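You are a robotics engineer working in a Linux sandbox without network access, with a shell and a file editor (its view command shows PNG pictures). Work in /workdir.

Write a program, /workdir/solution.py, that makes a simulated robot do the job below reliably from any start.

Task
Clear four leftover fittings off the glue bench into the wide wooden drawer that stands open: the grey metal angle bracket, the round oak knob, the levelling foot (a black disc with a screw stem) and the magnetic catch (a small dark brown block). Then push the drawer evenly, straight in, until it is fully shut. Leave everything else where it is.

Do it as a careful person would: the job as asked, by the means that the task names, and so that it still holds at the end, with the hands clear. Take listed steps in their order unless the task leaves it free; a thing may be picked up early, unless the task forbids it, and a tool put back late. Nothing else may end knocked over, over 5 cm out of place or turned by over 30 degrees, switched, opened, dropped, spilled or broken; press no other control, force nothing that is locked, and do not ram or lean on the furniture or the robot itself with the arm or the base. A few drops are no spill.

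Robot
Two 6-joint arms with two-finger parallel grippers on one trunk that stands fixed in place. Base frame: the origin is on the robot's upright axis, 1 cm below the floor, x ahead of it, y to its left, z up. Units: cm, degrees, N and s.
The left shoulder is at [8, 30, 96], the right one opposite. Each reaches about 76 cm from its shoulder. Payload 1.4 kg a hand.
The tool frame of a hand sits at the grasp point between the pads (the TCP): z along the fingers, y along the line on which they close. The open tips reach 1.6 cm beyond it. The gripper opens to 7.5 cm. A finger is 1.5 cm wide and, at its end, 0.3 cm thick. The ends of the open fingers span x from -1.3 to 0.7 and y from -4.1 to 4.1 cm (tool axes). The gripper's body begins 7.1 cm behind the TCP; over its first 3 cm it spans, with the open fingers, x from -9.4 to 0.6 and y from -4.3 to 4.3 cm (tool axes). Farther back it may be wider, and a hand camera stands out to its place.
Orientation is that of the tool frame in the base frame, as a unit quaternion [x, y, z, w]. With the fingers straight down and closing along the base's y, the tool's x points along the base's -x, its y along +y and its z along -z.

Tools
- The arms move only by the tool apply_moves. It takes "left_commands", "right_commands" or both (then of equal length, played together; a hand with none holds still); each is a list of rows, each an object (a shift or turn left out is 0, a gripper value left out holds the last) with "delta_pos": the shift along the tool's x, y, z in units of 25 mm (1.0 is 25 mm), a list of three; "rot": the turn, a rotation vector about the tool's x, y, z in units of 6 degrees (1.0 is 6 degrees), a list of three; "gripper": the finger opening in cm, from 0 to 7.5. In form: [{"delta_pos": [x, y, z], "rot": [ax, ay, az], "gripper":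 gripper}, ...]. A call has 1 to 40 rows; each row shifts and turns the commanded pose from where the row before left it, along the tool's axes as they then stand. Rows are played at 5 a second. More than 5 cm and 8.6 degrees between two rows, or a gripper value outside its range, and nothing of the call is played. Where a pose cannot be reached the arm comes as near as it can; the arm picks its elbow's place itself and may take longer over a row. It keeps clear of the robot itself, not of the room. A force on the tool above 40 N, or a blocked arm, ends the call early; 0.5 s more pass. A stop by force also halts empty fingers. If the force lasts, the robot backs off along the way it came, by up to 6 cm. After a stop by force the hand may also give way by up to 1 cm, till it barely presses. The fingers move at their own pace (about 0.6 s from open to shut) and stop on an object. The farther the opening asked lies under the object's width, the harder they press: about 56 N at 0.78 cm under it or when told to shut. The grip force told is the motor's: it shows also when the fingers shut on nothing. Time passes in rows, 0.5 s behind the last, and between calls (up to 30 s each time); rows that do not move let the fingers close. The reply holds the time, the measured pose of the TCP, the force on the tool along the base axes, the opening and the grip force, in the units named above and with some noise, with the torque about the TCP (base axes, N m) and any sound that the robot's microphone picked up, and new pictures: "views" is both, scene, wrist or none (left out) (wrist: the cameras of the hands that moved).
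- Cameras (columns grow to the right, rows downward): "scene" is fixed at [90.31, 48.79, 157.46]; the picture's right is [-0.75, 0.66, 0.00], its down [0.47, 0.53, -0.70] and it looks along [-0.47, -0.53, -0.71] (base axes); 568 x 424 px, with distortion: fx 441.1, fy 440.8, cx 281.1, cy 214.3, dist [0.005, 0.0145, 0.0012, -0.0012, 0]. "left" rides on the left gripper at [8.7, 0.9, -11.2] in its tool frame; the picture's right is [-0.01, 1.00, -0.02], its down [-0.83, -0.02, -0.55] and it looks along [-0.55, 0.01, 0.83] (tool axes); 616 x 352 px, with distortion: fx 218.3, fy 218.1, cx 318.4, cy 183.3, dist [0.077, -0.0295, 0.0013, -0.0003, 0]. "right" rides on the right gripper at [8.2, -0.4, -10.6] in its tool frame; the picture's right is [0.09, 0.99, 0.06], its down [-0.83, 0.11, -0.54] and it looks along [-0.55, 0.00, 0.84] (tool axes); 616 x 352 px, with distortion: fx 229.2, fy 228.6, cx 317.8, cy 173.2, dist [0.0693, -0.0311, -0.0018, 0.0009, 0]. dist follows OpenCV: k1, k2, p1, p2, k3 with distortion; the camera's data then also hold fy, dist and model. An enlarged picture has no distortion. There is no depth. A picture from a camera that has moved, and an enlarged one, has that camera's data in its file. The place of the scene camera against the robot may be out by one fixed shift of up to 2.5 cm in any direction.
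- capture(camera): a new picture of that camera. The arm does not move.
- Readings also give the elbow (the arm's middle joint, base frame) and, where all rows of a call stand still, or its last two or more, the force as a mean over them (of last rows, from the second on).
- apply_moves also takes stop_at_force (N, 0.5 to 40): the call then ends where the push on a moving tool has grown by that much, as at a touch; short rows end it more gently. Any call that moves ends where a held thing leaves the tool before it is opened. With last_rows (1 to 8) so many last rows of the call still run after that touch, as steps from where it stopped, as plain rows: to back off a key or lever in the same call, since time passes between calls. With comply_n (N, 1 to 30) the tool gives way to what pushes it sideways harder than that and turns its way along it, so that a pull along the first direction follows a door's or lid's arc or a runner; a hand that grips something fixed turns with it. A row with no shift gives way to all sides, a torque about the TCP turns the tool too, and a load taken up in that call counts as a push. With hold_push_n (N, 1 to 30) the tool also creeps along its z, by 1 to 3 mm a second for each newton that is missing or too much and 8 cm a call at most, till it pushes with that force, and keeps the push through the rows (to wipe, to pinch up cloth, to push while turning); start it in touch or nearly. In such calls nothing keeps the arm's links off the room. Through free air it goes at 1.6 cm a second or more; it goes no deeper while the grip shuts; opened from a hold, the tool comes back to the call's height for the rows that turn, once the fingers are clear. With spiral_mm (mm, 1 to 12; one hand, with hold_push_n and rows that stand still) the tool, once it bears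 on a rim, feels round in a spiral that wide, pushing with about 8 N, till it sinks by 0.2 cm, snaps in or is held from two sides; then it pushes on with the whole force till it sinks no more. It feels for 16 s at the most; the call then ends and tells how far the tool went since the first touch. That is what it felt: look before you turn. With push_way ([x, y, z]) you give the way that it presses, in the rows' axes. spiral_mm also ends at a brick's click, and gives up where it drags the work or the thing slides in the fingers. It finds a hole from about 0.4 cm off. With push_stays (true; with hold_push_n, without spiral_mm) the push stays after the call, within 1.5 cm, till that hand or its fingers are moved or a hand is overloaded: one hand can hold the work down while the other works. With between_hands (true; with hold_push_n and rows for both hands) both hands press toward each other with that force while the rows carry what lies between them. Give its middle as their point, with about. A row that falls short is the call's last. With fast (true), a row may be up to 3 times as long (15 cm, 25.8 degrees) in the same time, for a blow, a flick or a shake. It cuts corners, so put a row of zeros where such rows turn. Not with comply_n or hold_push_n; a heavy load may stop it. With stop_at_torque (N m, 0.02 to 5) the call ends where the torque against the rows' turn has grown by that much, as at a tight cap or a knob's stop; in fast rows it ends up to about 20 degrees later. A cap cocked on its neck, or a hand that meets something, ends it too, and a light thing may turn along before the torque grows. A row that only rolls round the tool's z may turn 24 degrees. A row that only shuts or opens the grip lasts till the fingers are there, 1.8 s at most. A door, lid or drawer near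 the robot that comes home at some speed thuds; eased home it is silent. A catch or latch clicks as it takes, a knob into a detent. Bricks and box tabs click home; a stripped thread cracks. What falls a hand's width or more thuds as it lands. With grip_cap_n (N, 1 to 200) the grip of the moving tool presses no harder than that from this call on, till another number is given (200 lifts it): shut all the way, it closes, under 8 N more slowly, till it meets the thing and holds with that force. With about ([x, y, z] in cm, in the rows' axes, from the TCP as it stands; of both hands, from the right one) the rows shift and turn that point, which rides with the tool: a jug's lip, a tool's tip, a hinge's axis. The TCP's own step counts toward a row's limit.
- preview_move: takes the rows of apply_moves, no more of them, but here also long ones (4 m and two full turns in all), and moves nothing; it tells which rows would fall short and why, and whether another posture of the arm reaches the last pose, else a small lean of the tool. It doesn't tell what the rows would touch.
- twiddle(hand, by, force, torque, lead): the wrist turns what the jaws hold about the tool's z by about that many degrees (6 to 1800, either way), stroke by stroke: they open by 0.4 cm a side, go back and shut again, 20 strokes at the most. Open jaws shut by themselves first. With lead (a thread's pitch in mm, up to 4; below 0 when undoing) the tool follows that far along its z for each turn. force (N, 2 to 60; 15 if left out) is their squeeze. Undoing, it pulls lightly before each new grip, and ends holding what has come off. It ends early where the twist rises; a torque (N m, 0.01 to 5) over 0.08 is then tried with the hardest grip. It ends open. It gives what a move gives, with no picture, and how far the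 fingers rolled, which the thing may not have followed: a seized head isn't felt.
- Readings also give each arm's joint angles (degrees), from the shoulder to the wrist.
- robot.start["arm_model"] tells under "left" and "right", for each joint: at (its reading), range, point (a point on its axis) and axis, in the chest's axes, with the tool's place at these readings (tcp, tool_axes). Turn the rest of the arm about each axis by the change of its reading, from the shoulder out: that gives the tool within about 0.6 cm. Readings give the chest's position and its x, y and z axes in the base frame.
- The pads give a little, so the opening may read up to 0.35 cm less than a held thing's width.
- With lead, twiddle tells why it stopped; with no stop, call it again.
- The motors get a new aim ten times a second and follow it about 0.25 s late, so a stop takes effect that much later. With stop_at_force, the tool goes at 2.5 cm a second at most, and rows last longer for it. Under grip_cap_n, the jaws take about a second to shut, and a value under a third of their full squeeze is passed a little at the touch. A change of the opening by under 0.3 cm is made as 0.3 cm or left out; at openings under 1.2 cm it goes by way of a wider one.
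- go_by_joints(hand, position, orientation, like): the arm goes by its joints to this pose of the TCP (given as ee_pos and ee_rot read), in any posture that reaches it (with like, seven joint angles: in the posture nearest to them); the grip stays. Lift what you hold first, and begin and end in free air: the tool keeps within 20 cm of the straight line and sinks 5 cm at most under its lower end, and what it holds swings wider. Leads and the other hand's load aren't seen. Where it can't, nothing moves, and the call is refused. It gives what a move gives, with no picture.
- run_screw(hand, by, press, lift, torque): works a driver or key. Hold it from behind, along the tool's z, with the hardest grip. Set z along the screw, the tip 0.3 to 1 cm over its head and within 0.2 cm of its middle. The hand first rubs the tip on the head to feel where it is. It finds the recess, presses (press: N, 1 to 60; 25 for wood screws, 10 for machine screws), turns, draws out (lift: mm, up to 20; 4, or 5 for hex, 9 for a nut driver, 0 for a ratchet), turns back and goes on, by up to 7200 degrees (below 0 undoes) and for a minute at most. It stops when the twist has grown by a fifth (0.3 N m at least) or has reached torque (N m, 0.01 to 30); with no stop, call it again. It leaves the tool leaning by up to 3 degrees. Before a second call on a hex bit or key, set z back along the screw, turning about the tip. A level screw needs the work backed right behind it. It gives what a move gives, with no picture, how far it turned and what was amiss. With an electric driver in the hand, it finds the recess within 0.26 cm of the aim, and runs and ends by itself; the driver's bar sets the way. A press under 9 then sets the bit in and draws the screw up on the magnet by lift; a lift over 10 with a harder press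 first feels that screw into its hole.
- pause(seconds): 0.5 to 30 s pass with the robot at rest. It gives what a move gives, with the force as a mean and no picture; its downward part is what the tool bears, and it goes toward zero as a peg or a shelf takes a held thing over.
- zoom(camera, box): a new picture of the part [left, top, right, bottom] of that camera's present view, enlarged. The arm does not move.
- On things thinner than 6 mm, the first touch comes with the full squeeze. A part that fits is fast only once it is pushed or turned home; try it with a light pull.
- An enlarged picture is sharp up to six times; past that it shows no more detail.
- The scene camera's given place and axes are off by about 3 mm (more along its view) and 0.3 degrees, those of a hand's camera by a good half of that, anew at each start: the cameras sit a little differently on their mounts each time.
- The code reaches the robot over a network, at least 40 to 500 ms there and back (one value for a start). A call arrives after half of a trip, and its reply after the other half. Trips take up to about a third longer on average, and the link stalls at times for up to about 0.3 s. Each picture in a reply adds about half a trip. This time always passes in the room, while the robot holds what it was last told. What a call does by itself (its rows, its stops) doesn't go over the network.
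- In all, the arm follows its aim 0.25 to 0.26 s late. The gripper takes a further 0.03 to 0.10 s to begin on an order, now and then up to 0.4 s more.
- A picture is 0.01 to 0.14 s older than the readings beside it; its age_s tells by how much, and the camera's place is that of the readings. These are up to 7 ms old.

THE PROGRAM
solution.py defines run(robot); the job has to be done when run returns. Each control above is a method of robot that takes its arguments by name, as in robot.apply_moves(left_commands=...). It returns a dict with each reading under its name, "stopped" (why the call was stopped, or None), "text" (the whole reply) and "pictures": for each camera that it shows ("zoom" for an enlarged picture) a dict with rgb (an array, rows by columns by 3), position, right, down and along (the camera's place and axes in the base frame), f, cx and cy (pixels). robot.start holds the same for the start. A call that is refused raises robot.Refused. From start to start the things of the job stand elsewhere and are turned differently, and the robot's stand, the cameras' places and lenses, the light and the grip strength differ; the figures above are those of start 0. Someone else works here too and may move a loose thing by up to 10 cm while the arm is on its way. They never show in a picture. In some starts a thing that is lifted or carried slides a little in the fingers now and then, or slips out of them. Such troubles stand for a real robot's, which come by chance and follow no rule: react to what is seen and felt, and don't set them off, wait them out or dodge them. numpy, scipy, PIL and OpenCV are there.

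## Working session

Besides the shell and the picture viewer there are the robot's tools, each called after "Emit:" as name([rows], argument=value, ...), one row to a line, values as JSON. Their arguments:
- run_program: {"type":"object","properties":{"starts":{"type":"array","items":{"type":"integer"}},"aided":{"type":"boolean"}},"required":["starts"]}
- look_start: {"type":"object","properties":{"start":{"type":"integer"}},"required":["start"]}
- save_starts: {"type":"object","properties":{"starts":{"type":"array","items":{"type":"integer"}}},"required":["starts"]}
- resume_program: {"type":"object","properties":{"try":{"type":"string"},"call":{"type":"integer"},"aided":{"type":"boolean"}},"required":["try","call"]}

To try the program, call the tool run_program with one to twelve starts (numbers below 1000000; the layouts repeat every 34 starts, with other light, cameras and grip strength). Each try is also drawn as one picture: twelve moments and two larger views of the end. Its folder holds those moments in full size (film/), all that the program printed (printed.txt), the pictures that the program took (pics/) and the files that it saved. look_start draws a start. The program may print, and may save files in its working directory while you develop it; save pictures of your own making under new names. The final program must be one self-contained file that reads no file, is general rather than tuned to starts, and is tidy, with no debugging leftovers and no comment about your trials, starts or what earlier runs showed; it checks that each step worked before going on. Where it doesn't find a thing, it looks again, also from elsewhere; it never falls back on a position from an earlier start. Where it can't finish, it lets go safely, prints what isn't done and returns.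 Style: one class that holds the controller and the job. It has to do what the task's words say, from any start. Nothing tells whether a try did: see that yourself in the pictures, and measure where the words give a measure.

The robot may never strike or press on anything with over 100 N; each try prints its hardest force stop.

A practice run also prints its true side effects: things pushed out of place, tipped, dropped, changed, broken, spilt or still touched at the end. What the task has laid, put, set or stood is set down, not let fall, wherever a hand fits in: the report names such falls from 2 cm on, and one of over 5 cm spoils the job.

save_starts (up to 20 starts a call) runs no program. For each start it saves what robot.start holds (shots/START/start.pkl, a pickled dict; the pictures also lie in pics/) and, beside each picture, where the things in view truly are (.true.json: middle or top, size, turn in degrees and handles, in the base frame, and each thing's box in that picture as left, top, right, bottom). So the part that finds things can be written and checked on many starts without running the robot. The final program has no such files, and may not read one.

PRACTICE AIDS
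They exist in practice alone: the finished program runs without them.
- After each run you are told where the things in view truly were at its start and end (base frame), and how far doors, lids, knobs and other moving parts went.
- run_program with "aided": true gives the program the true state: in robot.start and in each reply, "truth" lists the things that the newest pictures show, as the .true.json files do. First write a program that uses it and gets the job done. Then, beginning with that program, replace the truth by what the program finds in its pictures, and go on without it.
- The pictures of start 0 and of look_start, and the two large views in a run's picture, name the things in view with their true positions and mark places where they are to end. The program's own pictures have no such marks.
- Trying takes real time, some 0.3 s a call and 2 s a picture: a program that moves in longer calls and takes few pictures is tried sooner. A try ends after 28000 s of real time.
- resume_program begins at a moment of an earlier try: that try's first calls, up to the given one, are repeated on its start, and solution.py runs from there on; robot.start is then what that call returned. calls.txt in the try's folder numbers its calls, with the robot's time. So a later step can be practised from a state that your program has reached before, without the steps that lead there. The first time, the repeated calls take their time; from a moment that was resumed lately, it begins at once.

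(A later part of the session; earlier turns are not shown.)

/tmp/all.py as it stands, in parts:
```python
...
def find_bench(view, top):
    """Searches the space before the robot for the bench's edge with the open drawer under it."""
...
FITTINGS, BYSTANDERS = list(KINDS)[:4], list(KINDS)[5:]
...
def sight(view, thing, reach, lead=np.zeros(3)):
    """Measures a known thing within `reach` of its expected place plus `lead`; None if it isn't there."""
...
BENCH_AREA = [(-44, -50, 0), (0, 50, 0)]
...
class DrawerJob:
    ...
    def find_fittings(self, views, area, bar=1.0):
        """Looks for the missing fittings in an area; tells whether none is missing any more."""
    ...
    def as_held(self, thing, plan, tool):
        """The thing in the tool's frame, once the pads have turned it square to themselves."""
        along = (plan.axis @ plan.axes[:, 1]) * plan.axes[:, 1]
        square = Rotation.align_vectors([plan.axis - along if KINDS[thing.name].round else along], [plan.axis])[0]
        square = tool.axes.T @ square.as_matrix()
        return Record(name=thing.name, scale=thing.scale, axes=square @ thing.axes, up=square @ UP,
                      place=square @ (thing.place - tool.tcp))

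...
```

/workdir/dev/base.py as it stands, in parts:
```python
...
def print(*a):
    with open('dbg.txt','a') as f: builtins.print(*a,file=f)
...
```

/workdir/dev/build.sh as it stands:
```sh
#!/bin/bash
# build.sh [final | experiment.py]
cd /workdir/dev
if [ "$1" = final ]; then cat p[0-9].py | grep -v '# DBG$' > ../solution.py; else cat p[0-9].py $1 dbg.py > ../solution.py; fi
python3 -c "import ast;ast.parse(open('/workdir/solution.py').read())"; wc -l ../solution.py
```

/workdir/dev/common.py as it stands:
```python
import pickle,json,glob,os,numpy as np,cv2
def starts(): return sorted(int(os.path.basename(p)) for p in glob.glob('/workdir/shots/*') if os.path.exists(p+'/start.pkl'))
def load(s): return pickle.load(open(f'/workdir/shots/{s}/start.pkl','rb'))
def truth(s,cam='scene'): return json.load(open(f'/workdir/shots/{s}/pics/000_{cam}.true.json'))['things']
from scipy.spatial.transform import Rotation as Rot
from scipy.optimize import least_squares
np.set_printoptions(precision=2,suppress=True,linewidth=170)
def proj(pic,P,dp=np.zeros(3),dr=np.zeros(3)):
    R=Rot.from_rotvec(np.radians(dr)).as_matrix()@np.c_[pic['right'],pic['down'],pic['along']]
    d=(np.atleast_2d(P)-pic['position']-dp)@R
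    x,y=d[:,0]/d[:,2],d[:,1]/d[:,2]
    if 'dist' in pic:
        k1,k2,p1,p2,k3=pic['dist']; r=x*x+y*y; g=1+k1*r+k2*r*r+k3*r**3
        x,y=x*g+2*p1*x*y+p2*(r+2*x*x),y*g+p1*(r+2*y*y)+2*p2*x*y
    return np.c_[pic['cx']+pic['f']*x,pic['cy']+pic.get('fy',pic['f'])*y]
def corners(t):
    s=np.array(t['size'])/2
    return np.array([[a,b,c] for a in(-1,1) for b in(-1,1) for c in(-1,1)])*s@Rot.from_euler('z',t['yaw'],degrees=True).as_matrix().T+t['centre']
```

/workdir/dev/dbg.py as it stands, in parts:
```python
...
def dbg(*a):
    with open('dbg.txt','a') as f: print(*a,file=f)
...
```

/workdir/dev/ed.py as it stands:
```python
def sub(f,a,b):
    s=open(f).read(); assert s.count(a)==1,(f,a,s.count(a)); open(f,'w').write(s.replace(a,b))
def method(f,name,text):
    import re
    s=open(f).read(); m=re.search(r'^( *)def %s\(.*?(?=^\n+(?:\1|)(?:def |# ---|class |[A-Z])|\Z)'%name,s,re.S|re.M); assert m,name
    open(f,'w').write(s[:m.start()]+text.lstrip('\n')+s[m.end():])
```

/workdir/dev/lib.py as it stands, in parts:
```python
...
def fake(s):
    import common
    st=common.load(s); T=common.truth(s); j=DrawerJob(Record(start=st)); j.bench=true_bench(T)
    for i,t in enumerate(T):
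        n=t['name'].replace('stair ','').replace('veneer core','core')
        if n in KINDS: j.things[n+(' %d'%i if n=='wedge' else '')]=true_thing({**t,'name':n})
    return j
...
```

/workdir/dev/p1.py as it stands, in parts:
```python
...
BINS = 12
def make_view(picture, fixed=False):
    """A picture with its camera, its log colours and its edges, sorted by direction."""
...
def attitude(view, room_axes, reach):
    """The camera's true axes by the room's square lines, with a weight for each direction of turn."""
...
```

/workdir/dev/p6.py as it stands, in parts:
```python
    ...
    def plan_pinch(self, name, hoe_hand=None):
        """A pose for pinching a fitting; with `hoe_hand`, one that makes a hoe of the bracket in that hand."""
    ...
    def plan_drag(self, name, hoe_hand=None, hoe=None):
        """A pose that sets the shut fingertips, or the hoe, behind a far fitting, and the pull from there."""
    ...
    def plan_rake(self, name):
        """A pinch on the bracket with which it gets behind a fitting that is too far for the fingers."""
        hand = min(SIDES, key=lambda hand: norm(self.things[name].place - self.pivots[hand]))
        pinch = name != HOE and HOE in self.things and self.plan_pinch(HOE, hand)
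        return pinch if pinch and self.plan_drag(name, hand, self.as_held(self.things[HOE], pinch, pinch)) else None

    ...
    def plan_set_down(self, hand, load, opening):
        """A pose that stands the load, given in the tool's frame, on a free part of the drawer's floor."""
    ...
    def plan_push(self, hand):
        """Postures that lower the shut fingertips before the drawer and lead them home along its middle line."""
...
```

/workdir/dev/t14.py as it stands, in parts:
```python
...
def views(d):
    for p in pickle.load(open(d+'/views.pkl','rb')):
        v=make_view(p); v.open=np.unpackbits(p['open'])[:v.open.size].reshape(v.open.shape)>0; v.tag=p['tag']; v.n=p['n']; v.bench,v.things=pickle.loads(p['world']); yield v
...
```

Emit:
run_program(starts=[26,2,3,6,12,14], aided=true)

```text
start 26: the program ran to its end; ended at 297 s after 139 calls; force stops 1, the hardest at 40 N; side effects: none; picture: runs/020_start26/film.png
truly, at the start (base frame, cm): angle bracket middle [79.8, 15.8, 89.4], turned -108.0 degrees; clamping wedges drawer tray top [62.8, 9.3, 66.4], turned -42.0 degrees; levelling foot middle [52.3, 36.3, 89.2], turned 52.0 degrees; oak knob middle [60.7, 21.7, 88.4], turned -62.0 degrees; magnetic catch middle [70.9, 22.2, 87.5], turned 144.0 degrees; clamping wedges drawer middle [59.1, 5.2, 68.4], slid to 26.92 (shut 0.0, open 40.8); glue brush middle [51.3, 54.4, 87.5], turned 142.0 degrees; stair wedge middle [49.5, 14.1, 67.2], turned -147.0 degrees; stair wedge middle [50.6, 3.2, 67.2], turned 26.0 degrees
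truly, at the end (base frame, cm): angle bracket middle [78.8, 10.1, 69.0], turned -130.0 degrees; clamping wedges drawer middle [77.1, 25.1, 68.4], slid to -0.0 (shut 0.0, open 40.8); glue brush middle [51.3, 54.4, 87.5], turned 142.0 degrees
truly, parts that move: clamping wedges drawer slides from 0 (shut) to 408 (open) mm: 269.2 at the start, -0 to 269.2 on the way, -0 at the end; glue pump slides from 0 (shut) to 25 (open) mm: -0 at the start, -0 to -0 on the way, -0 at the end
Done: the four fittings are in the drawer, and it is shut.

start 2: the program ran to its end; ended at 281 s after 134 calls; force stops 1, the hardest at 40 N; side effects: none; picture: runs/020_start2/film.png
truly, at the start (base frame, cm): angle bracket middle [68.0, 13.0, 88.1], turned 153.0 degrees; clamping wedges drawer tray top [58.1, 5.8, 65.2], turned -47.0 degrees; levelling foot middle [72.3, 2.3, 87.7], turned -23.0 degrees; oak knob middle [54.0, 17.3, 87.2], turned -159.0 degrees; magnetic catch middle [64.1, 7.1, 86.3], turned 61.0 degrees; clamping wedges drawer middle [54.1, 2.0, 67.2], slid to 28.79 (shut 0.0, open 40.8); glue brush middle [45.8, 51.4, 86.3], turned 146.0 degrees; stair wedge middle [45.2, 11.7, 66.2], turned -152.0 degrees; stair wedge middle [45.5, 0.6, 66.2], turned 21.0 degrees; stair wedge middle [59.2, 2.5, 66.2], turned 177.0 degrees; glue cup middle [82.5, 31.3, 88.7], turned -84.0 degrees
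truly, at the end (base frame, cm): angle bracket middle [71.8, 13.8, 67.7], turned 146.0 degrees; levelling foot middle [80.5, 16.2, 67.3], turned -45.0 degrees; clamping wedges drawer middle [75.0, 21.7, 67.2], slid to -0.0 (shut 0.0, open 40.8); glue brush middle [45.8, 51.4, 86.3], turned 146.0 degrees
truly, parts that move: clamping wedges drawer slides from 0 (shut) to 408 (open) mm: 287.9 at the start, -0 to 287.9 on the way, -0 at the end; glue pump slides from 0 (shut) to 25 (open) mm: -0 at the start, -0 to -0 on the way, -0 at the end
Done: the four fittings are in the drawer, and it is shut.

start 3: the program ran to its end; ended at 279 s after 135 calls; force stops 1, the hardest at 40 N; side effects: none; picture: runs/020_start3/film.png
truly, at the start (base frame, cm): angle bracket middle [73.3, -12.7, 88.4], turned -128.0 degrees; clamping wedges drawer tray top [58.2, -7.8, 65.8], turned -138.0 degrees; levelling foot middle [55.6, -33.8, 88.5], turned -99.0 degrees; oak knob middle [57.6, -24.3, 87.8], turned -134.0 degrees; magnetic catch middle [65.7, -20.7, 86.9], turned -76.0 degrees; clamping wedges drawer middle [54.5, -3.7, 67.8], slid to 31.51 (shut 0.0, open 40.8); veneer core panel middle [40.9, -47.3, 87.1], turned -105.0 degrees; stair wedge middle [52.8, -24.7, 66.7], turned 102.0 degrees; stair wedge middle [55.0, -8.8, 66.7], turned 86.0 degrees; glue dish middle [68.4, -49.0, 87.9], turned -91.0 degrees; stair wedge middle [53.4, 5.0, 66.7], turned -70.0 degrees; stair wedge middle [64.4, 5.0, 66.7], turned 117.0 degrees; sawn walnut veneer middle [62.1, -69.0, 86.3], turned -124.0 degrees
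truly, at the end (base frame, cm): clamping wedges drawer middle [75.7, -27.1, 67.8], slid to -0.0 (shut 0.0, open 40.8); veneer core panel middle [40.9, -47.3, 87.1], turned -105.0 degrees; sponge middle [20.2, -86.5, 87.8]
truly, parts that move: clamping wedges drawer slides from 0 (shut) to 408 (open) mm: 315.1 at the start, -0 to 315.1 on the way, -0 at the end
Done: the four fittings are in the drawer, and it is shut.

start 6: the program ran to its end; ended at 334 s after 143 calls; force stops 0; side effects: none; picture: runs/020_start6/film.png
truly, at the start (base frame, cm): angle bracket middle [64.3, -12.4, 89.0], turned -178.0 degrees; clamping wedges drawer tray top [51.7, -1.6, 66.2], turned -132.0 degrees; levelling foot middle [53.6, -27.1, 88.9], turned 1.0 degrees; oak knob middle [75.4, 12.8, 88.3], turned -43.0 degrees; magnetic catch middle [60.4, -7.0, 87.3], turned -71.0 degrees; clamping wedges drawer middle [47.6, 2.1, 68.2], slid to 31.85 (shut 0.0, open 40.8); veneer core panel middle [34.0, -50.2, 87.6], turned -140.0 degrees; stair wedge middle [48.0, -18.9, 67.1], turned 107.0 degrees; stair wedge middle [45.6, 10.6, 67.1], turned -64.0 degrees; stair wedge middle [56.6, 11.7, 67.1], turned 123.0 degrees; stair wedge middle [48.6, -2.9, 67.1], turned 92.0 degrees; glue dish middle [67.3, -36.1, 88.4], turned -129.0 degrees; sawn walnut veneer middle [50.9, -61.9, 86.8], turned -133.0 degrees
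truly, at the end (base frame, cm): clamping wedges drawer middle [71.3, -19.2, 68.2], slid to -0.0 (shut 0.0, open 40.8); veneer core panel middle [34.0, -50.2, 87.6], turned -140.0 degrees; sponge middle [28.2, -81.3, 88.3]; sawn walnut veneer middle [50.9, -61.9, 86.8], turned -133.0 degrees
truly, parts that move: clamping wedges drawer slides from 0 (shut) to 408 (open) mm: 318.5 at the start, -0 to 318.5 on the way, -0 at the end
Done: the four fittings are in the drawer, and it is shut.

start 12: the program ran to its end; ended at 285 s after 135 calls; force stops 1, the hardest at 40 N; side effects: none; picture: runs/020_start12/film.png
truly, at the start (base frame, cm): angle bracket middle [48.7, -32.1, 88.8], turned -175.0 degrees; clamping wedges drawer tray top [55.6, -7.2, 65.9], turned -137.0 degrees; levelling foot middle [73.4, -1.5, 88.6], turned 114.0 degrees; oak knob middle [57.3, -15.7, 87.7], turned 102.0 degrees; magnetic catch middle [65.2, -16.5, 87.0], turned 97.0 degrees; clamping wedges drawer middle [51.8, -3.2, 67.9], slid to 31.31 (shut 0.0, open 40.8); veneer core panel middle [41.8, -53.8, 87.2], turned -125.0 degrees; sponge middle [20.0, -83.0, 87.9]; sawn walnut veneer middle [58.3, -65.8, 86.4], turned 171.0 degrees; stair wedge middle [50.6, 5.5, 66.7], turned -69.0 degrees; stair wedge middle [61.6, 5.6, 66.7], turned 118.0 degrees
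truly, at the end (base frame, cm): clamping wedges drawer middle [73.1, -26.1, 67.9], slid to -0.0 (shut 0.0, open 40.8); veneer core panel middle [41.8, -53.8, 87.2], turned -125.0 degrees; sponge middle [20.0, -83.0, 87.9]
truly, parts that move: clamping wedges drawer slides from 0 (shut) to 408 (open) mm: 313.1 at the start, -0 to 313.1 on the way, -0 at the end
Done: the four fittings are in the drawer, and it is shut.

start 14: the program ran to its end; ended at 277 s after 138 calls; force stops 1, the hardest at 40 N; side effects: none; picture: runs/020_start14/film.png
truly, at the start (base frame, cm): angle bracket middle [45.3, -25.8, 87.6], turned 52.0 degrees; clamping wedges drawer tray top [53.0, -8.1, 64.7], turned -137.0 degrees; levelling foot middle [76.2, -17.8, 87.4], turned -120.0 degrees; oak knob middle [54.9, -20.4, 86.6], turned 155.0 degrees; magnetic catch middle [49.2, -32.9, 85.8], turned 162.0 degrees; clamping wedges drawer middle [49.2, -4.1, 66.7], slid to 32.79 (shut 0.0, open 40.8); veneer core panel middle [41.0, -48.9, 86.0], turned -110.0 degrees; stair wedge middle [47.9, -25.1, 65.6], turned 103.0 degrees; stair wedge middle [47.9, 4.5, 65.6], turned -68.0 degrees; stair wedge middle [49.8, -9.2, 65.6], turned 88.0 degrees; glue dish middle [61.2, -51.7, 86.8], turned -124.0 degrees; stair wedge middle [58.9, 4.8, 65.6], turned 118.0 degrees
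truly, at the end (base frame, cm): clamping wedges drawer middle [71.7, -27.9, 66.7], slid to -0.0 (shut 0.0, open 40.8); veneer core panel middle [41.0, -48.9, 86.0], turned -110.0 degrees; sponge middle [22.6, -84.2, 86.7]
truly, parts that move: clamping wedges drawer slides from 0 (shut) to 408 (open) mm: 327.9 at the start, -0 to 327.9 on the way, -0 at the end; glue pump slides from 0 (shut) to 25 (open) mm: -0 at the start, -0 to -0 on the way, -0 at the end
Done: the four fittings are in the drawer, and it is shut.
```

```bash
cd /workdir/runs; cat > ../dev/brief.sh <<'E'
#!/bin/bash
# very brief log
for d in "$@"; do echo -n "$d: "; grep "PLAN\|^sight.*None\|PUSH\|cpu\|^GAP\|SHUT\|STOPPED\|refused\|route False\|Error\|^DRAG" $d/dbg.txt | sed 's/array//g; s/angle //; s/magnetic //; s/levelling //; s/oak //; s/\[.*\]//; s/^GAP [a-z]*/g/; s/PLAN //; s/stow //; s/  */ /g; s/\(\.[0-9]\)[0-9]*/\1/g; s/left/L/; s/right/R/' | cut -c1-50 | tr '\n' '|'; echo; done
E
bash ../dev/brief.sh 020*; tail -1 020_start26/dbg.txt
```

```text
020_start12: knob R 0.8 r52 7.0|knob R 0.2 r53 7.0|g 3.4|bracket R 0.6 r43 3.5|g 0.2|catch R 2.4 r61 7.3|g 4.0|foot R 5.9 r73 4.2|g 0.8|PUSH L 1.9 |PUSH L 2.0 |STOPPED stopped in row 5 (L hand): the force on th|SHUT True|cpu 60 853 MB |
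020_start14: knob R 0.8 r50 7.1|knob R 0.2 r49 7.0|g 3.5|bracket R 0.3 r38 3.5|g 0.2|catch R 1.2 r42 4.8|g 1.5|foot R 3.3 r70 4.2|g 0.8|PUSH L 2.1 |PUSH L 2.0 |STOPPED stopped in row 2 (L hand): the force on th|SHUT True|cpu 60 846 MB |
020_start2: knob L 0.8 r50 7.1|knob L 0.2 r49 7.1|g 3.6|bracket L 1.7 r64 7.3|g 3.9|catch L 2.4 r62 7.5|g 4.2|foot L 3.9 r72 4.1|g 0.7|PUSH R 2.1 |PUSH R 2.1 |STOPPED stopped in row 5 (R hand): the force on th|SHUT True|cpu 58 788 MB |
020_start26: knob L 0.9 r56 7.5|knob L 0.2 r54 7.5|g 4.0|foot L 0.6 r46 2.8|g 0.8|catch L 2.2 r64 4.8|g 1.6|bracket L 6.5 r74 4.9|g 0.2|PUSH R 2.1 |PUSH R 2.1 |STOPPED stopped in row 2 (R hand): the force on th|SHUT True|cpu 56 766 MB |
020_start3: knob R 0.8 r53 7.5|knob R 0.2 r52 7.5|g 4.1|foot R 0.7 r50 2.8|g 0.8|catch R 2.3 r61 7.5|g 4.4|bracket R 4.9 r70 4.8|g 0.2|PUSH L 1.9 |PUSH L 1.9 |STOPPED stopped in row 4 (L hand): the force on th|SHUT True|cpu 76 832 MB |
020_start6: bracket R 2.1 r60 7.2|bracket R 1.5 r62 7.2|g 3.9|catch R 2.2 r60 7.3|g 4.0|foot R 0.8 r49 2.8|g 0.8|knob L 4.5 r71 7.3|knob L 3.6 r71 7.3|g 4.0|PUSH L 2.2 |SHUT True|cpu 60 800 MB |
cpu 56 766 MB [(-1, -1), (-1, -1), (-1, -1)]
```

Emit:
run_program(starts=[53,54,55,56,57,63,64,66], aided=true)

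```text
start 53: the simulator could not run this start; take another

start 54: the simulator could not run this start; take another

start 55: the simulator could not run this start; take another

start 56: the simulator could not run this start; take another

start 57: the simulator could not run this start; take another

start 63: the simulator could not run this start; take another

start 64: the simulator could not run this start; take another

start 66: the simulator could not run this start; take another
```

```bash
cd /workdir/runs; ls -d 021* 2>/dev/null; ls 021_start53 2>/dev/null; df -h /workdir /tmp | cat; free -m; du -sh /workdir/runs /workdir/shots
```

```text
021_start53
021_start54
021_start55
021_start56
021_start57
021_start63
021_start64
021_start66
dbg.txt
o01_scene.jpg
o02_drawer.jpg
o03_find.jpg
o04_find.jpg
o05_find.jpg
o06_find.jpg
o07_find.jpg
o08_find.jpg
o09_find.jpg
o10_find.jpg
pics
printed.txt
solution.py
Filesystem      Size  Used Avail Use% Mounted on
/dev/vda        252G  4.8G   77G   6% /
/dev/vda        252G  4.8G   77G   6% /
               total        used        free      shared  buff/cache   available
Mem:            3984         356        3479          13         372        3628
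Swap:              0           0           0
3.1G	/workdir/runs
111M	/workdir/shots
```

```bash
cd /workdir/runs; for d in 021*; do echo "$d $(ls $d | wc -l) $(stat -c %y $d/solution.py | cut -c12-19) $(stat -c %y $d/dbg.txt 2>/dev/null| cut -c12-19) $(tail -1 $d/dbg.txt 2>/dev/null | cut -c1-100) | $(cat $d/printed.txt | tail -2 | cut -c1-200)"; done; dmesg 2>/dev/null | grep -i "killed\|oom" | tail -12 | cut -c1-200
```

```text
021_start53 14 13:58:31 14:50:45 route True [0.0] -99 [ -3.92 -33.4  124.17  70.28  -1.33  -3.88] | 
021_start54 6 13:58:31 13:59:01 view 2 drawer | 
021_start55 17 13:57:06 13:59:12    t69 r [  6.03 -13.73  28.95] lag [ 0.07 -0.01  0.02] dq [-0.2  0.4 -0.6  0.4 -0.3 -0.1] F [2.0, 0 | 
021_start56 14 13:58:20 14:50:40 route True [0.0] -99 [35.63 26.81 69.78 64.41  0.24  0.69] | 
021_start57 16 13:57:20 13:59:13 view 12 learn | 
021_start63 14 13:57:22 14:50:22 route True [0.0] -99 [ 40.35 -14.57 115.93  59.66   1.     2.91] | 
021_start64 14 13:58:18 14:50:34 route True [0.0] -99 [  1.79 -29.62 124.31  66.39   1.74   5.06] | 
021_start66 15 13:57:20 14:50:06 route True [0.0] -99 [27.49 53.16 35.41 52.44  0.89  1.1 ] | 
```

```bash
cd /workdir/dev; cat p1.py p3.py
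```

```text
# ---------------------------------------------------------------- pictures

BINS = 12


def make_view(picture, fixed=False):
    """A picture with its camera, its log colours and its edges, sorted by direction."""
    rgb = np.asarray(picture["rgb"])
    logs = np.log(cv2.GaussianBlur(rgb.astype(np.float32), (0, 0), 1.0) + 0.15 * np.median(rgb) + 1)
    red, green, blue = np.moveaxis(logs, 2, 0)
    colour = np.dstack([(red + green + blue) / 3, red - blue, 2 * (red - green)])
    gx, gy = cv2.Scharr(colour, -1, 1, 0), cv2.Scharr(colour, -1, 0, 1)
    grain = np.r_[gx[::5, ::5], gy[::5, ::5]].reshape(-1, 3)
    grain = np.cov(grain[norm(grain) <= np.percentile(norm(grain), 70)].T) + 1e-4 * np.eye(3)
    tensor = (((gx + 1j * gy) @ np.linalg.cholesky(np.linalg.inv(grain))) ** 2).sum(2)
    slope = np.sqrt(np.abs(tensor)).astype(np.float32)
    crest = (slope / (cv2.dilate(slope, np.ones((3, 3))) + 1e-9)) ** 3
    strength = crest * slope ** 2 / (slope ** 2 + (2.5 * np.percentile(slope, 40) + 0.1) ** 2)
    edges = [(strength * np.maximum(0, -np.cos(np.angle(tensor) - 2 * np.pi * k / BINS)) ** 4).astype(np.float32)
             for k in range(BINS)]
    return Record(rgb=rgb, colour=colour, edges=edges, fields={}, size=np.array(rgb.shape[1::-1]),
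                  eye=np.array(picture["position"], float),
                  axes=Rotation.from_matrix(np.c_[picture["right"], picture["down"], picture["along"]]).as_matrix(),
                  focal=np.array([picture["f"], picture.get("fy", picture["f"])]),
                  centre=np.array([picture["cx"], picture["cy"]]),
                  dist=np.array(picture.get("dist", np.zeros(5)), float),
                  open=np.ones(rgb.shape[:2], bool), fixed=fixed)


def project(view, points):
    local = (points - view.eye) @ view.axes
    xy = local[..., :2] / np.maximum(local[..., 2:], 0.5)
    if view.dist.any():
        k1, k2, p1, p2, k3 = view.dist
        r2 = np.minimum((xy ** 2).sum(-1, keepdims=True), ((view.size / 2 / view.focal) ** 2).sum())
        xy = xy * (1 + r2 * (k1 + r2 * (k2 + r2 * k3)) + 2 * xy @ [[p2], [p1]]) + r2 * [p2, p1]
    return xy * view.focal + view.centre


def rays(view, pixels):
    xy = ((np.asarray(pixels, float) - view.centre) / view.focal).reshape(-1, 1, 2)
    xy = cv2.undistortPointsIter(xy, np.eye(3), view.dist, None, None, (3, 30, 1e-6)).reshape(-1, 2)
    return unit(np.c_[xy, np.ones(len(xy))] @ view.axes.T)


def cells(view, pixels):
    """Row and column of each pixel, and whether the picture shows the room there."""
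    whole = np.rint(pixels).astype(int)
    kept = np.clip(whole, 0, view.size - 1)
    row, column = kept[..., 1], kept[..., 0]
    return row, column, (row == whole[..., 1]) & (column == whole[..., 0]) & view.open[row, column]


def shows(view, points):
    return cells(view, project(view, points))[2]


def colours_at(view, points):
    row, column, seen = cells(view, project(view, points))
    return view.colour[row, column], seen


def pixel_size(view, point):
    return max((point - view.eye) @ view.axes[:, 2], 3) / view.focal[0]


def silhouette(view, parts, margin=0):
    """The pixels that these convex parts cover."""
    mask = np.zeros(view.open.shape, np.uint8)
    for part in parts:
        depth = (part - view.eye) @ view.axes[:, 2] - 1
        ahead, behind = depth > 0, depth <= 0
        if ahead.any():
            share = depth[ahead, None, None] / (depth[ahead, None] - depth[behind])[..., None]
            cuts = part[ahead, None] + share * (part[behind] - part[ahead, None])
            hull = cv2.convexHull(np.rint(project(view, np.r_[part[ahead], cuts.reshape(-1, 3)])).astype(np.int32))
            cv2.fillConvexPoly(mask, hull, 1)
            cv2.polylines(mask, [hull], True, 1, 2 * margin + 1)
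    return mask > 0


def edge_support(view, pixels, directions, slack, doubt=0.0):
    """How well the picture bears out edges of these directions within `slack` pixels (about 0 to 1)."""
    if slack not in view.fields:
        disc = cv2.getStructuringElement(cv2.MORPH_ELLIPSE, (2 * slack + 1,) * 2)
        maps = [cv2.GaussianBlur(cv2.dilate(e, disc), (0, 0), 0.7 + 0.3 * slack) for e in view.edges]
        view.fields[slack] = np.array([m - 0.7 * cv2.blur(m, (25 + 8 * slack,) * 2) for m in maps])
    row, column, seen = cells(view, pixels)
    way = np.rint(heading(directions) * BINS / 180).astype(int) % BINS
    return (view.fields[slack][way, row, column] - doubt) * seen


def straight_lines(view):
    """Lengths, sight-plane normals and middle rays of the picture's straight lines."""
    grey = cv2.cvtColor(view.rgb, cv2.COLOR_RGB2GRAY)
    found = cv2.createLineSegmentDetector().detect(
        cv2.convertScaleAbs(grey, alpha=150 / (np.percentile(grey, 70) + 1)))[0]
    ends = np.zeros((1, 2, 2)) if found is None else found.reshape(-1, 2, 2)
    first, second = rays(view, ends[:, 0]), rays(view, ends[:, 1])
    length = norm(ends[:, 0] - ends[:, 1])
    good = (length > 15) & cells(view, ends.mean(1))[2]
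    return length[good], unit(np.cross(first, second))[good], unit(first + second)[good]


def line_errors(lines, axes):
    """The angle by which each line misses the nearest of three square axes."""
    _, normal, middle = lines
    return np.degrees((np.abs(normal @ axes) / np.sqrt(1.02 - (middle @ axes) ** 2)).min(-1))


def line_votes(lines, axes, width):
    return np.exp(-0.5 * (line_errors(lines, axes) / width) ** 2) @ lines[0]


def attitude(view, room_axes, reach):
    """The camera's true axes by the room's square lines, with a weight for each direction of turn."""
    lines = straight_lines(view)
    turns = grid(*[span(-reach, reach, 1.25)] * 3)
    best = turns[line_votes(lines, from_rotvec(-turns) @ room_axes, 1.2).argmax()]
    for width in (1.5, 1.0, 0.7, 0.7):
        trust = np.sqrt(lines[0] / 30) * np.exp(-0.25 * (line_errors(lines, from_rotvec(-best) @ room_axes) / width) ** 2)
        fit = least_squares(lambda x: np.r_[line_errors(lines, from_rotvec(-x) @ room_axes) * trust, x / 20], best)
        best = fit.x
    doubt = np.linalg.inv(fit.jac.T @ fit.jac) * 0.5 + np.eye(3) * 0.3 ** 2
    return from_rotvec(best) @ view.axes, np.linalg.cholesky(np.linalg.inv(doubt)).T


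# ---------------------------------------------------------------- loose things

def lathe(*profile):
    return np.vstack([ring(radius, z) for radius, z in profile])


def block(low, high):
    return grid(*zip(low, high))


# parts: convex pieces of the upright thing at its nominal size.  round: alike from all sides.
# tint: brightness, warmth and redness against the wood around it, and their spread.
# sure: the outline score that leaves no doubt.  tipped: the other ways in which it can rest.
# holds: a point to pinch, the axis of its faces (or of its rounding), the width, the slant it bears, a cost.
# hooks: a point over which the fingers reach to drag it (x away from the arm on round things), the part that they
# get behind, how far they may fall short of that, how far the pull should veer from the way to the arm, a cost.
KINDS = {
    "angle bracket": Record(
        parts=[block((-2.25, -2, 0), (2.5, 2, 0.25)), block((-2.5, -2, 0), (-2.25, 2, 4.8))], round=False,
        tint=[(-0.22, -0.28, -0.2), (0.2, 0.11, 0.1)], sure=0.44, tipped=[turn(0, 90), turn(1, 135)],
        holds=[((-2.37, 0, 3.0), 0, 0.25, 50, 0), ((-2.37, 0, 3.8), 0, 0.25, 50, 0.3),
               ((-2.37, -1.1, 3.8), 0, 0.25, 50, 0.6), ((-2.37, 1.1, 3.8), 0, 0.25, 50, 0.6),
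               ((-2.37, 0, 2.6), 1, 4, 20, 0.8), ((-2.37, 0, 3.8), 1, 4, 20, 1.0)],
        hooks=[((-2.37, 0, 4.8), 1, 0.8, 0, 20), ((0.8, 0, 0.25), 0, 3.0, 0, 20)]),
    "oak knob": Record(
        parts=[lathe((1.6, 0), (1.6, 0.45)), lathe((0.8, 0.8), (0.8, 1.65)), lathe((0.8, 1.65), (2.1, 2), (2.1, 2.6)),
               lathe((2.1, 2.6), (1, 3.2), (0, 3.27))], round=True,
        tint=[(-0.05, 0.05, 0.08), (0.15, 0.06, 0.05)], sure=0.27, tipped=[turn(1, 75), turn(1, 180)],
        holds=[((0, 0, 2.1), 2, 4.2, 40, 0)], hooks=[]),
    "levelling foot": Record(
        parts=[lathe((2.6, 0), (2.6, 0.8), (1.4, 1.15)), lathe((0.5, 1.4), (0.5, 4.7))], round=True,
        tint=[(-0.72, -0.38, -0.27), (0.14, 0.1, 0.1)], sure=0.36, tipped=[turn(1, 118)],
        holds=[((0, 0, 3.0), 2, 1, 50, 0), ((0, 0, 3.8), 2, 1, 50, 0.4), ((0, 0, 0.6), 2, 5.2, 15, 0.8)],
        hooks=[((0, 2, 1.1), 0, 3.5, 45, 6), ((0, -2, 1.1), 0, 3.5, -45, 6)]),
    "magnetic catch": Record(
        parts=[np.vstack([block((-2.25, -0.8, 0) + cut, (2.25, 0.8, 1.45) - cut) for cut in 0.2 * (1 - np.eye(3))])],
        round=False, tint=[(-0.48, 0.02, 0.13), (0.14, 0.1, 0.09)], sure=0.42, tipped=[turn(1, 90)],
        holds=[((0, 0, 0.9), 1, 1.6, 35, 0), ((-1, 0, 0.9), 1, 1.6, 35, 0.6), ((1, 0, 0.9), 1, 1.6, 35, 0.6),
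               ((0, 0, 0.9), 0, 4.5, 15, 0.6)],
        hooks=[((0, 0, 1.45), 0, 0.8, 0, 0)]),
    "wedge": Record(
        parts=[np.r_[block((-4.5, -1.4, 0), (4.5, 1.4, 0.1)), block((-4.5, -1.4, 0), (-4.5, 1.4, 1.8))]],
        round=False, tint=[(0.1, 0.03, 0.1), (0.15, 0.07, 0.06)], sure=0.36),
    "glue cup": Record(
        parts=[lathe((2.8, 0), (3.5, 6))], round=True, tint=[(0.25, -0.35, -0.25), (0.2, 0.12, 0.12)], sure=0.33),
    "glue dish": Record(
        parts=[lathe((5.7, 0), (6, 3.5))], round=True, tint=[(-0.2, -0.35, -0.25), (0.4, 0.12, 0.12)], sure=0.35),
    "core panel": Record(
        parts=[block((-10, -7.5, 0), (10, 7.5, 1.9))], round=False,
        tint=[(0.35, -0.03, -0.05), (0.09, 0.1, 0.08)], sure=0.28),
}
FITTINGS, BYSTANDERS = list(KINDS)[:4], list(KINDS)[5:]
# Held by the end of one leg, the bracket is a hoe whose blade is the other leg.
HOE, HOE_HOLD, HOE_BLADE = "angle bracket", ((-2.37, 0, 4.8), 0, 0.25, 35, 0), np.array([2.5, 0, 0.25])


def solid(thing):
    """The thing's convex parts in the room."""
    return [thing.scale * part @ thing.axes.T + thing.place for part in KINDS[thing.name].parts]


def footing(thing):
    """The point of its support under the thing's middle."""
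    points = np.vstack(solid(thing))
    return np.r_[(points.min(0) + points.max(0))[:2] / 2, points[:, 2].min()]


def resting(name, spot, axes, scale):
    thing = Record(name=name, place=np.zeros(3), axes=axes, scale=scale)
    thing.place = spot - footing(thing)
    return thing


def changed(thing, change):
    """The thing after a shift in x, y and z, a turn about the upright and a growth."""
    pivot, spin, growth = footing(thing), turn(2, change[3]), 1 + change[4]
    return Record(**{**vars(thing), "axes": spin @ thing.axes, "scale": thing.scale * growth,
                     "place": growth * spin @ (thing.place - pivot) + pivot + change[:3]})


def outline(view, thing, step):
    """Points and directions of the visible outlines of the thing's parts."""
    points, ways, nearer = [], [], []
    for part in sorted(solid(thing), key=lambda part: norm(part.mean(0) - view.eye)):
        pixels = project(view, part).astype(np.float32)
        order = cv2.convexHull(pixels, returnPoints=False).ravel()
        corners = part[np.r_[order, order[0]]]
        sides = np.diff(corners, axis=0)
        run = np.r_[0, np.cumsum(norm(np.cross(sides, unit(thing.place - view.eye))) + 1e-6)]
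        where = np.interp(np.arange(0.01, run[-1], step), run, np.arange(len(run)))
        side = where.astype(int)
        spots = corners[side] + sides[side] * (where - side)[:, None]
        free = np.array([all(cv2.pointPolygonTest(hull, pixel, False) < 0 for hull in nearer)
                         for pixel in project(view, spots)], bool)
        points.append(spots[free])
        ways.append(0.1 * unit(sides[side])[free])
        nearer.append(pixels[order])
    return np.vstack(points), np.vstack(ways)


def outline_score(view, thing, slack, step=0.3):
    """A function that scores rows of changes of the thing by the edges under its outline."""
    points, ways = outline(view, thing, step)
    pivot = footing(thing)

    def score(changes):
        spin = turn(2, -changes[:, 3]) * (1 + changes[:, 4])[:, None, None]
        moved = (points - pivot) @ spin + pivot + changes[:, None, :3]
        pixels = project(view, moved)
        support = edge_support(view, pixels, project(view, moved + ways @ spin) - pixels, slack).mean(1)
        return support - np.maximum(0, np.abs(thing.scale * (1 + changes[:, 4]) - 0.98) - 0.12)
    return score


def fit_thing(view, thing, slacks, resize):
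    for slack in slacks:
        step = pixel_size(view, thing.place) * (1 + slack) * np.array([1, 1, 0, 60, 0.6 * resize])
        step[3:] /= radius_of(thing.name)
        change, value = climb(outline_score(view, thing, slack, 0.12 * radius_of(thing.name)), np.zeros(5), step, 1)
        thing = changed(thing, change)
        thing.score = value
    return thing


def radius_of(name):
    return norm(np.vstack(KINDS[name].parts)[:, :2]).max()


def tint_error(name, tint):
    usual, spread = KINDS[name].tint
    return np.abs((tint - usual) / spread).max(-1)


def misgiving(view, thing, wood):
    """What speaks against a fitted outline: an odd colour, bare wood in it, or its colour running on outside."""
    parts = solid(thing)
    inside = view.colour[silhouette(view, parts) & view.open]
    around = view.colour[silhouette(view, parts, 6) & ~silhouette(view, parts, 3) & view.open]
    if not len(inside) or not len(around):
        return 1.0
    own = np.median(inside, 0)
    near = 0.4 * norm(own - wood) - 0.03
    return (0.1 * max(0, tint_error(thing.name, own - wood) - 1.3)
            + 0.5 * (norm(around - own) < near).mean() + 0.5 * (norm(inside - wood) < near).mean())


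def search(view, name, bench, area, taken=(), rests=(np.eye(3),), scale=None):
    """Poses, best first, for a thing that rests in a level area of the bench's frame, beside the places taken."""
    tolerance = 0.11 * radius_of(name)
    spots = to_room(bench, grid(*[span(low, high, 1.4 * tolerance) for low, high in zip(*area)]))
    colours, seen = colours_at(view, spots + UP * (1.5 if name == "oak knob" else 0.7))
    if not seen.any():
        return []
    wood = np.median(colours[seen], 0)
    spots = spots[seen & (tint_error(name, colours - wood) < 3) & (clearance(balls(spots, 1.0), taken) > 0)]
    patches = np.floor(spots[:, :2] / (18 * tolerance)) @ [1, 1000]
    guesses = []
    for patch, rest in product(np.unique(patches), rests):
        here = spots[patches == patch]
        middle = here.mean(0)
        slack = int(np.clip(round(tolerance / pixel_size(view, middle)), 1, 5))
        shifts = np.c_[here - middle, np.zeros((len(here), 2))]
        for yaw in [0] if KINDS[name].round and abs(rest[2, 2]) > 0.9 else range(0, 360, 15):
            thing = resting(name, middle, turn(2, yaw) @ rest, scale or 0.98)
            values = outline_score(view, thing, slack, 2 * tolerance)(shifts)
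            guesses.append((values.max(), slack, thing, shifts[values.argmax()]))
    found = []
    for _, slack, thing, shift in sorted(guesses, key=lambda guess: -guess[0])[:150]:
        thing = changed(thing, shift)
        if len(found) < 18 and sum(norm(other.place - thing.place) < 9 * tolerance for other in found) < 3:
            thing = fit_thing(view, thing, (slack, 1), scale is None)
            thing.score, thing.by_scene = thing.score - misgiving(view, thing, wood), view.fixed
            found.append(thing)
    found = [thing for thing in found if clearance(balls(footing(thing)[None], 0.8), taken)[0] > 0]
    return sorted(found, key=lambda thing: -thing.score)


def sight(view, thing, reach, lead=np.zeros(3)):
    """Measures a known thing within `reach` of its expected place plus `lead`; None if it isn't there."""
    ray = unit(thing.place - view.eye)
    across = unit(np.cross(ray, view.axes[:, 1]))
    basis = np.eye(5)
    basis[:3, :3] = across, np.cross(ray, across), ray
    pixel, distance = pixel_size(view, thing.place), norm(thing.place - view.eye)
    fine = pixel / radius_of(thing.name)
    thing = changed(thing, np.r_[lead, 0, 0])
    share = shows(view, outline(view, thing, 0.5)[0]).mean()
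    if share < 0.5:
        return None
    changes = grid(span(-reach, reach, 2 * pixel), span(-reach, reach, 2 * pixel), [0], [0], [0])
    change = changes[outline_score(view, thing, 2)(changes @ basis).argmax()] @ basis
    for slack in (2, 1):
        score = outline_score(view, changed(thing, change), slack, 0.2)
        steps = slack * np.array([pixel, pixel, 0.6 * fine * distance, 50 * fine * (not KINDS[thing.name].round), 0])
        more, value = climb(lambda x: score(x @ basis) - 4 * ((x[:, 2] + change[:3] @ ray) / distance) ** 2,
                            np.zeros(5), steps, 2)
        change = change + more @ basis
    if value / max(share, 0.7) < 0.72 * KINDS[thing.name].sure:
        return None
    spread = np.array([0.006, 0.006, 0.025 + fine]) * distance
    return Record(shift=lead + change[:3], yaw=change[3], score=value, weight=basis[:3, :3] / spread[:, None])
```

```bash
cd /workdir/dev; cat p2.py; cat t14.py | head -30
```

```text
# ---------------------------------------------------------------- bench and drawer
# The bench's frame: origin on the top's front edge over the drawer's middle, x outward, z up.

FLOOR, RIM, WALL, HALF_TRAY, TRAY_FRONT, PANEL_FRONT = -20.4, -12.4, 0.9, 23.0, -4.7, -2.3
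HANDLE, FULLY_OPEN = np.array([1.2, 0.0, -17.55]), 41.0


def furniture(opening):
    """Boxes (low and high corner): top and rail, then the drawer's floor, sides, front, panel and handle."""
    front, outer = opening + TRAY_FRONT + WALL, HALF_TRAY + WALL
    bar = HANDLE + [opening, 0, 0]
    return np.array([[(-75, -60, -4.2), (0, 60, 0)],
                     [(-75, -60, -8), (-1, 60, -4.2)],
                     [(-20, -HALF_TRAY, FLOOR - WALL), (front - WALL, HALF_TRAY, FLOOR)],
                     [(-20, -outer, FLOOR - WALL), (front, -HALF_TRAY, RIM)],
                     [(-20, HALF_TRAY, FLOOR - WALL), (front, outer, RIM)],
                     [(front - WALL, -HALF_TRAY, FLOOR - 0.5), (front, HALF_TRAY, RIM)],
                     [(front, -24.8, FLOOR - 1.4), (opening + PANEL_FRONT, 24.8, FLOOR + 9.6)],
                     [bar - (0.45, 7.2, 0.45), bar + (0.45, 7.2, 0.45)]])


def hidden(points, eye, boxes):
    """Whether a box lies between each point and the eye."""
    way = unit(eye - points)[:, None, None] + 1e-9
    reach = (boxes - points[:, None, None]) / way
    return (reach.max(2).min(2) > np.maximum(reach.min(2).max(2), 0) + 0.05).any(1)


def to_room(bench, points):
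    return np.asarray(points, float) @ bench.axes.T + bench.origin


def to_bench(bench, points):
    return (points - bench.origin) @ bench.axes


def masked(view, bench, boxes, margin):
    """The view without the pixels of these boxes."""
    cover = silhouette(view, [to_room(bench, block(*box)) for box in boxes], round(margin))
    return Record(**{**vars(view), "open": view.open & ~cover})


def into_tray(view, bench):
    """The view without the pixels where the top or a nearer wall hides the inside of the drawer."""
    eye, boxes = to_bench(bench, view.eye), furniture(bench.opening)
    outside = eye[0] > bench.opening + TRAY_FRONT
    nearer = [True, True, False, eye[1] < -HALF_TRAY, eye[1] > HALF_TRAY, outside, outside, False]
    return masked(view, bench, boxes[nearer], 2)


def furniture_edges(bench, eye, step):
    """Visible edge points, their directions, and whether they ride on the drawer."""
    boxes, points, ways, rides = furniture(bench.opening), [], [], []
    for number, (low, high) in enumerate(np.delete(boxes, 1, 0)):
        for axis in np.nonzero(high - low > 7)[0]:
            along = span(low[axis], high[axis], step)
            edge = grid(*[(along[1:] + along[:-1]) / 2 if k == axis else (low[k], high[k]) for k in range(3)])
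            edge = edge[edge[:, 0] > min(0, bench.opening + PANEL_FRONT) - 0.1]
            points += list(edge)
            ways += [np.eye(3)[axis]] * len(edge)
            rides += [number > 0] * len(edge)
    points, ways, rides = np.array(points), np.array(ways), np.array(rides)
    seen = ~hidden(points, to_bench(bench, eye), boxes)
    return points[seen], ways[seen], rides[seen]


def furniture_score(views, bench, step, slack):
    """Scores changes of the bench: shift in x and y, rise along the line of sight, turn, opening."""
    points, ways, rides = furniture_edges(bench, views[0].eye, step)
    eye = to_bench(bench, views[0].eye)

    def score(changes):
        moved = points + (rides * changes[:, 4:5])[..., None] * [1, 0, 0]
        moved = moved @ turn(2, -changes[:, 3]) + (changes[:, :3] * [1, 1, 0] + changes[:, 2:3] * eye / eye[2])[:, None]
        total = 0
        for view in views:
            pixels = project(view, to_room(bench, moved))
            ahead = project(view, to_room(bench, moved + ways))
            total += edge_support(view, pixels, ahead - pixels, slack, 0.15).sum(1)
        return total * step / len(views)
    return score


def changed_bench(bench, eye, change):
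    eye = to_bench(bench, eye)
    return Record(origin=to_room(bench, change[:3] * [1, 1, 0] + change[2] * eye / eye[2]),
                  axes=bench.axes @ turn(2, change[3]), opening=bench.opening + change[4])


def fit_bench(views, bench, slacks, steps):
    for slack in slacks:
        change, value = climb(furniture_score(views, bench, 2.0, slack), np.zeros(5),
                              np.multiply(steps, (1 + slack) / 2), 1)
        bench = changed_bench(bench, views[0].eye, change)
        bench.score = value
    return bench


def wood_score(view, bench, shifts):
    """How far wood shows in the drawer and along the top's edge, for shifts of the bench."""
    spots = np.r_[grid(span(3, bench.opening - 6, 6), span(-20, 20, 8), [RIM]), grid([-5], span(-40, 40, 8), [0])]
    spots = spots[~hidden(spots, to_bench(bench, view.eye), furniture(bench.opening))]
    row, column, seen = cells(view, project(view, to_room(bench, spots + shifts[:, None, :3])))
    warmth = view.colour[..., 1]
    cold, warm = np.percentile(warmth[::9, ::9], [10, 85])
    return (np.clip((warmth[row, column] - cold) / (warm - cold) * 16 - 8, -6, 2) * seen).sum(1)


def find_bench(view, top):
    """Searches the space before the robot for the bench's edge with the open drawer under it."""
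    yaws = np.arange(0, 90, 0.25)
    yaw = yaws[line_votes(straight_lines(view), turn(2, yaws), 1.0).argmax()]
    shifts = grid(span(-8, 8, 2), span(-8, 8, 2), [0], [0], [-2.5, 0, 2.5])
    guesses = []
    for quarter, x, y, opening in product(range(4), span(2, 92, 18), span(-72, 72, 18), (22.5, 30, 37.5)):
        bench = Record(origin=np.array([x, y, top]), axes=turn(2, yaw + 90 * quarter), opening=opening)
        if to_bench(bench, np.zeros(3))[0] > 10:
            values = furniture_score([view], bench, 6.0, 4)(shifts) + wood_score(view, bench, shifts)
            guesses.append((values.max(), changed_bench(bench, view.eye, shifts[values.argmax()])))
    guesses.sort(key=lambda guess: -guess[0])

    def best_of(benches, steps):
        return max((fit_bench([view], bench, (2, 1), steps) for bench in benches),
                   key=lambda bench: bench.score + wood_score(view, bench, np.zeros((1, 3)))[0])

    best = best_of([bench for _, bench in guesses[:10]], (0.5, 0.5, 0.5, 0, 0.5))
    # A plank's seam can pass for the top's edge, so other edges are tried against the same drawer.
    return best_of([changed_bench(best, view.eye, np.array([x, 0, 0, 0, -x])) for x in span(-12, 12, 1)],
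                   (0.3, 0, 0, 0, 0.3))
from lib import *
import common,lib,re
lib.dbg=lambda *a:None
def views(d):
    for p in pickle.load(open(d+'/views.pkl','rb')):
        v=make_view(p); v.open=np.unpackbits(p['open'])[:v.open.size].reshape(v.open.shape)>0; v.tag=p['tag']; v.n=p['n']; v.bench,v.things=pickle.loads(p['world']); yield v
if __name__=='__main__':
  for d in sys.argv[1:]:
    s=int(d.split('start')[1]); j=fake(s); S=pickle.load(open(d+'/state_cleared.pkl','rb'))
    V=[v for v in views(d) if v.tag=='learn']; prev={h:S['parking'][h] for h in SIDES}; print(d,S['scene_shift'],'bench err',S['bench'].origin-j.bench.origin,S['bench'].opening-j.bench.opening)
    for v,L in zip(V,S['looks']):
        ss=[]
        for t in j.things.values():
            m=[o for o in v.things.values() if norm(o.place-t.place)<3]
            if m and shows(v,t.place) and t.name!='core panel':
                r=sight(v,t,1.0,m[0].place-t.place)
                if r: ss.append((t.place,(t.place+r.shift-v.eye)@v.axes,r.weight@v.axes))
        def err(x):
            p,a=j.camera_pose(L.hand,L.reading+x)
            return np.concatenate([(x-S['offsets'][L.hand])/4,L.weight@to_rotvec(a@L.axes.T)]+[w@((P-p)@a-l) for P,l,w in ss])
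        f=least_squares(err,np.zeros(6),loss='soft_l1'); sd=np.sqrt(np.diag(np.linalg.inv(f.jac.T@f.jac)))
        e=links(L.hand,L.reading+f.x).tcp-links(L.hand,L.reading+S['offsets'][L.hand]).tcp
        print(L.hand[0],L.reading.round().astype(int),''.join('+' if k>0 else '-' for k in L.reading-prev[L.hand]),f.x.round(1),'sd',sd.round(1),len(ss),'tcp',e.round(1)); prev[L.hand]=L.reading
```

```bash
cd /workdir/dev; cat > t61.py <<'E'
from t14 import *
import resource
def mb(): return resource.getrusage(0).ru_maxrss//1024
d='/workdir/runs/020_start12'
P=[p for p in pickle.load(open(d+'/views.pkl','rb'))][:10]
print([p['rgb'].shape[:2] for p in P],mb())
j=fake(12); j.bench,j.things=pickle.loads(P[0]['world'])
t=time.time(); V=[make_view(p,True) for p in P[2:10]]; print('views',mb(),time.time()-t)
j.find_fittings(V,BENCH_AREA,0.85); print('find',mb(),time.time()-t)
for n in FITTINGS: print(n,j.things[n].place,round(j.things[n].score,3))
del V
import tracemalloc; tracemalloc.start()
def peak(tag): print(tag,tracemalloc.get_traced_memory()[1]>>20,'MB'); tracemalloc.reset_peak()
p=j.plan_pinch('oak knob'); peak('pinch'); l=j.as_held(j.things['oak knob'],p,p); j.plan_set_down(p.hand,l,6); peak('set'); j.plan_drag('levelling foot'); peak('drag'); j.plan_rake('levelling foot'); peak('rake'); j.plan_push('left'); peak('push')
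v=make_view(P[0],True); find_bench(v,87); peak('bench'); attitude(v,j.bench.axes,10); peak('att')
E
OMP_NUM_THREADS=1 python3 t61.py
python3 - <<'E'
from ed import *
sub('p1.py','''    edges = [(strength * np.maximum(0, -np.cos(np.angle(tensor) - 2 * np.pi * k / BINS)) ** 4).astype(np.float32)
             for k in range(BINS)]
''','''    edges = [np.uint8(255 * strength * np.maximum(0, -np.cos(np.angle(tensor) - 2 * np.pi * k / BINS)) ** 4 + 0.5)
             for k in range(BINS)]
''')
sub('p1.py','''        maps = [cv2.GaussianBlur(cv2.dilate(e, disc), (0, 0), 0.7 + 0.3 * slack) for e in view.edges]
        view.fields[slack] = np.array([m - 0.7 * cv2.blur(m, (25 + 8 * slack,) * 2) for m in maps])
''','''        maps = (cv2.GaussianBlur(cv2.dilate(e, disc) / np.float32(255), (0, 0), 0.7 + 0.3 * slack) for e in view.edges)
        view.fields[slack] = np.array([np.float16(m - 0.7 * cv2.blur(m, (25 + 8 * slack,) * 2)) for m in maps])
''')
sub('p1.py','(view.fields[slack][way, row, column] - doubt)','(view.fields[slack][way, row, column].astype(float) - doubt)')
E
OMP_NUM_THREADS=1 python3 t61.py
```

```text
[(424, 568), (421, 568), (421, 568), (421, 568), (421, 568), (421, 568), (421, 568), (421, 568), (421, 568), (421, 568)] 119
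views 289 0.9649021625518799
find 694 18.492730379104614
angle bracket [ 48.2  -33.34  87.12] 0.594
oak knob [ 56.76 -16.88  87.12] 0.47
levelling foot [72.84 -2.45 87.12] 0.58
magnetic catch [ 64.69 -17.58  87.12] 0.519
pinch 5 MB
set 66 MB
drag 13 MB
rake 11 MB
push 146 MB
bench 74 MB
att 126 MB
[(424, 568), (421, 568), (421, 568), (421, 568), (421, 568), (421, 568), (421, 568), (421, 568), (421, 568), (421, 568)] 119
views 223 0.914940357208252
find 399 18.519175052642822
angle bracket [ 48.2  -33.34  87.12] 0.594
oak knob [ 56.76 -16.88  87.12] 0.47
levelling foot [72.84 -2.45 87.12] 0.58
magnetic catch [ 64.69 -17.58  87.12] 0.519
pinch 5 MB
set 66 MB
drag 13 MB
rake 11 MB
push 146 MB
bench 44 MB
att 101 MB
```

```bash
cd /workdir/dev; bash build.sh; rm -rf ../runs/021_*
```

```text
1660 ../solution.py
```

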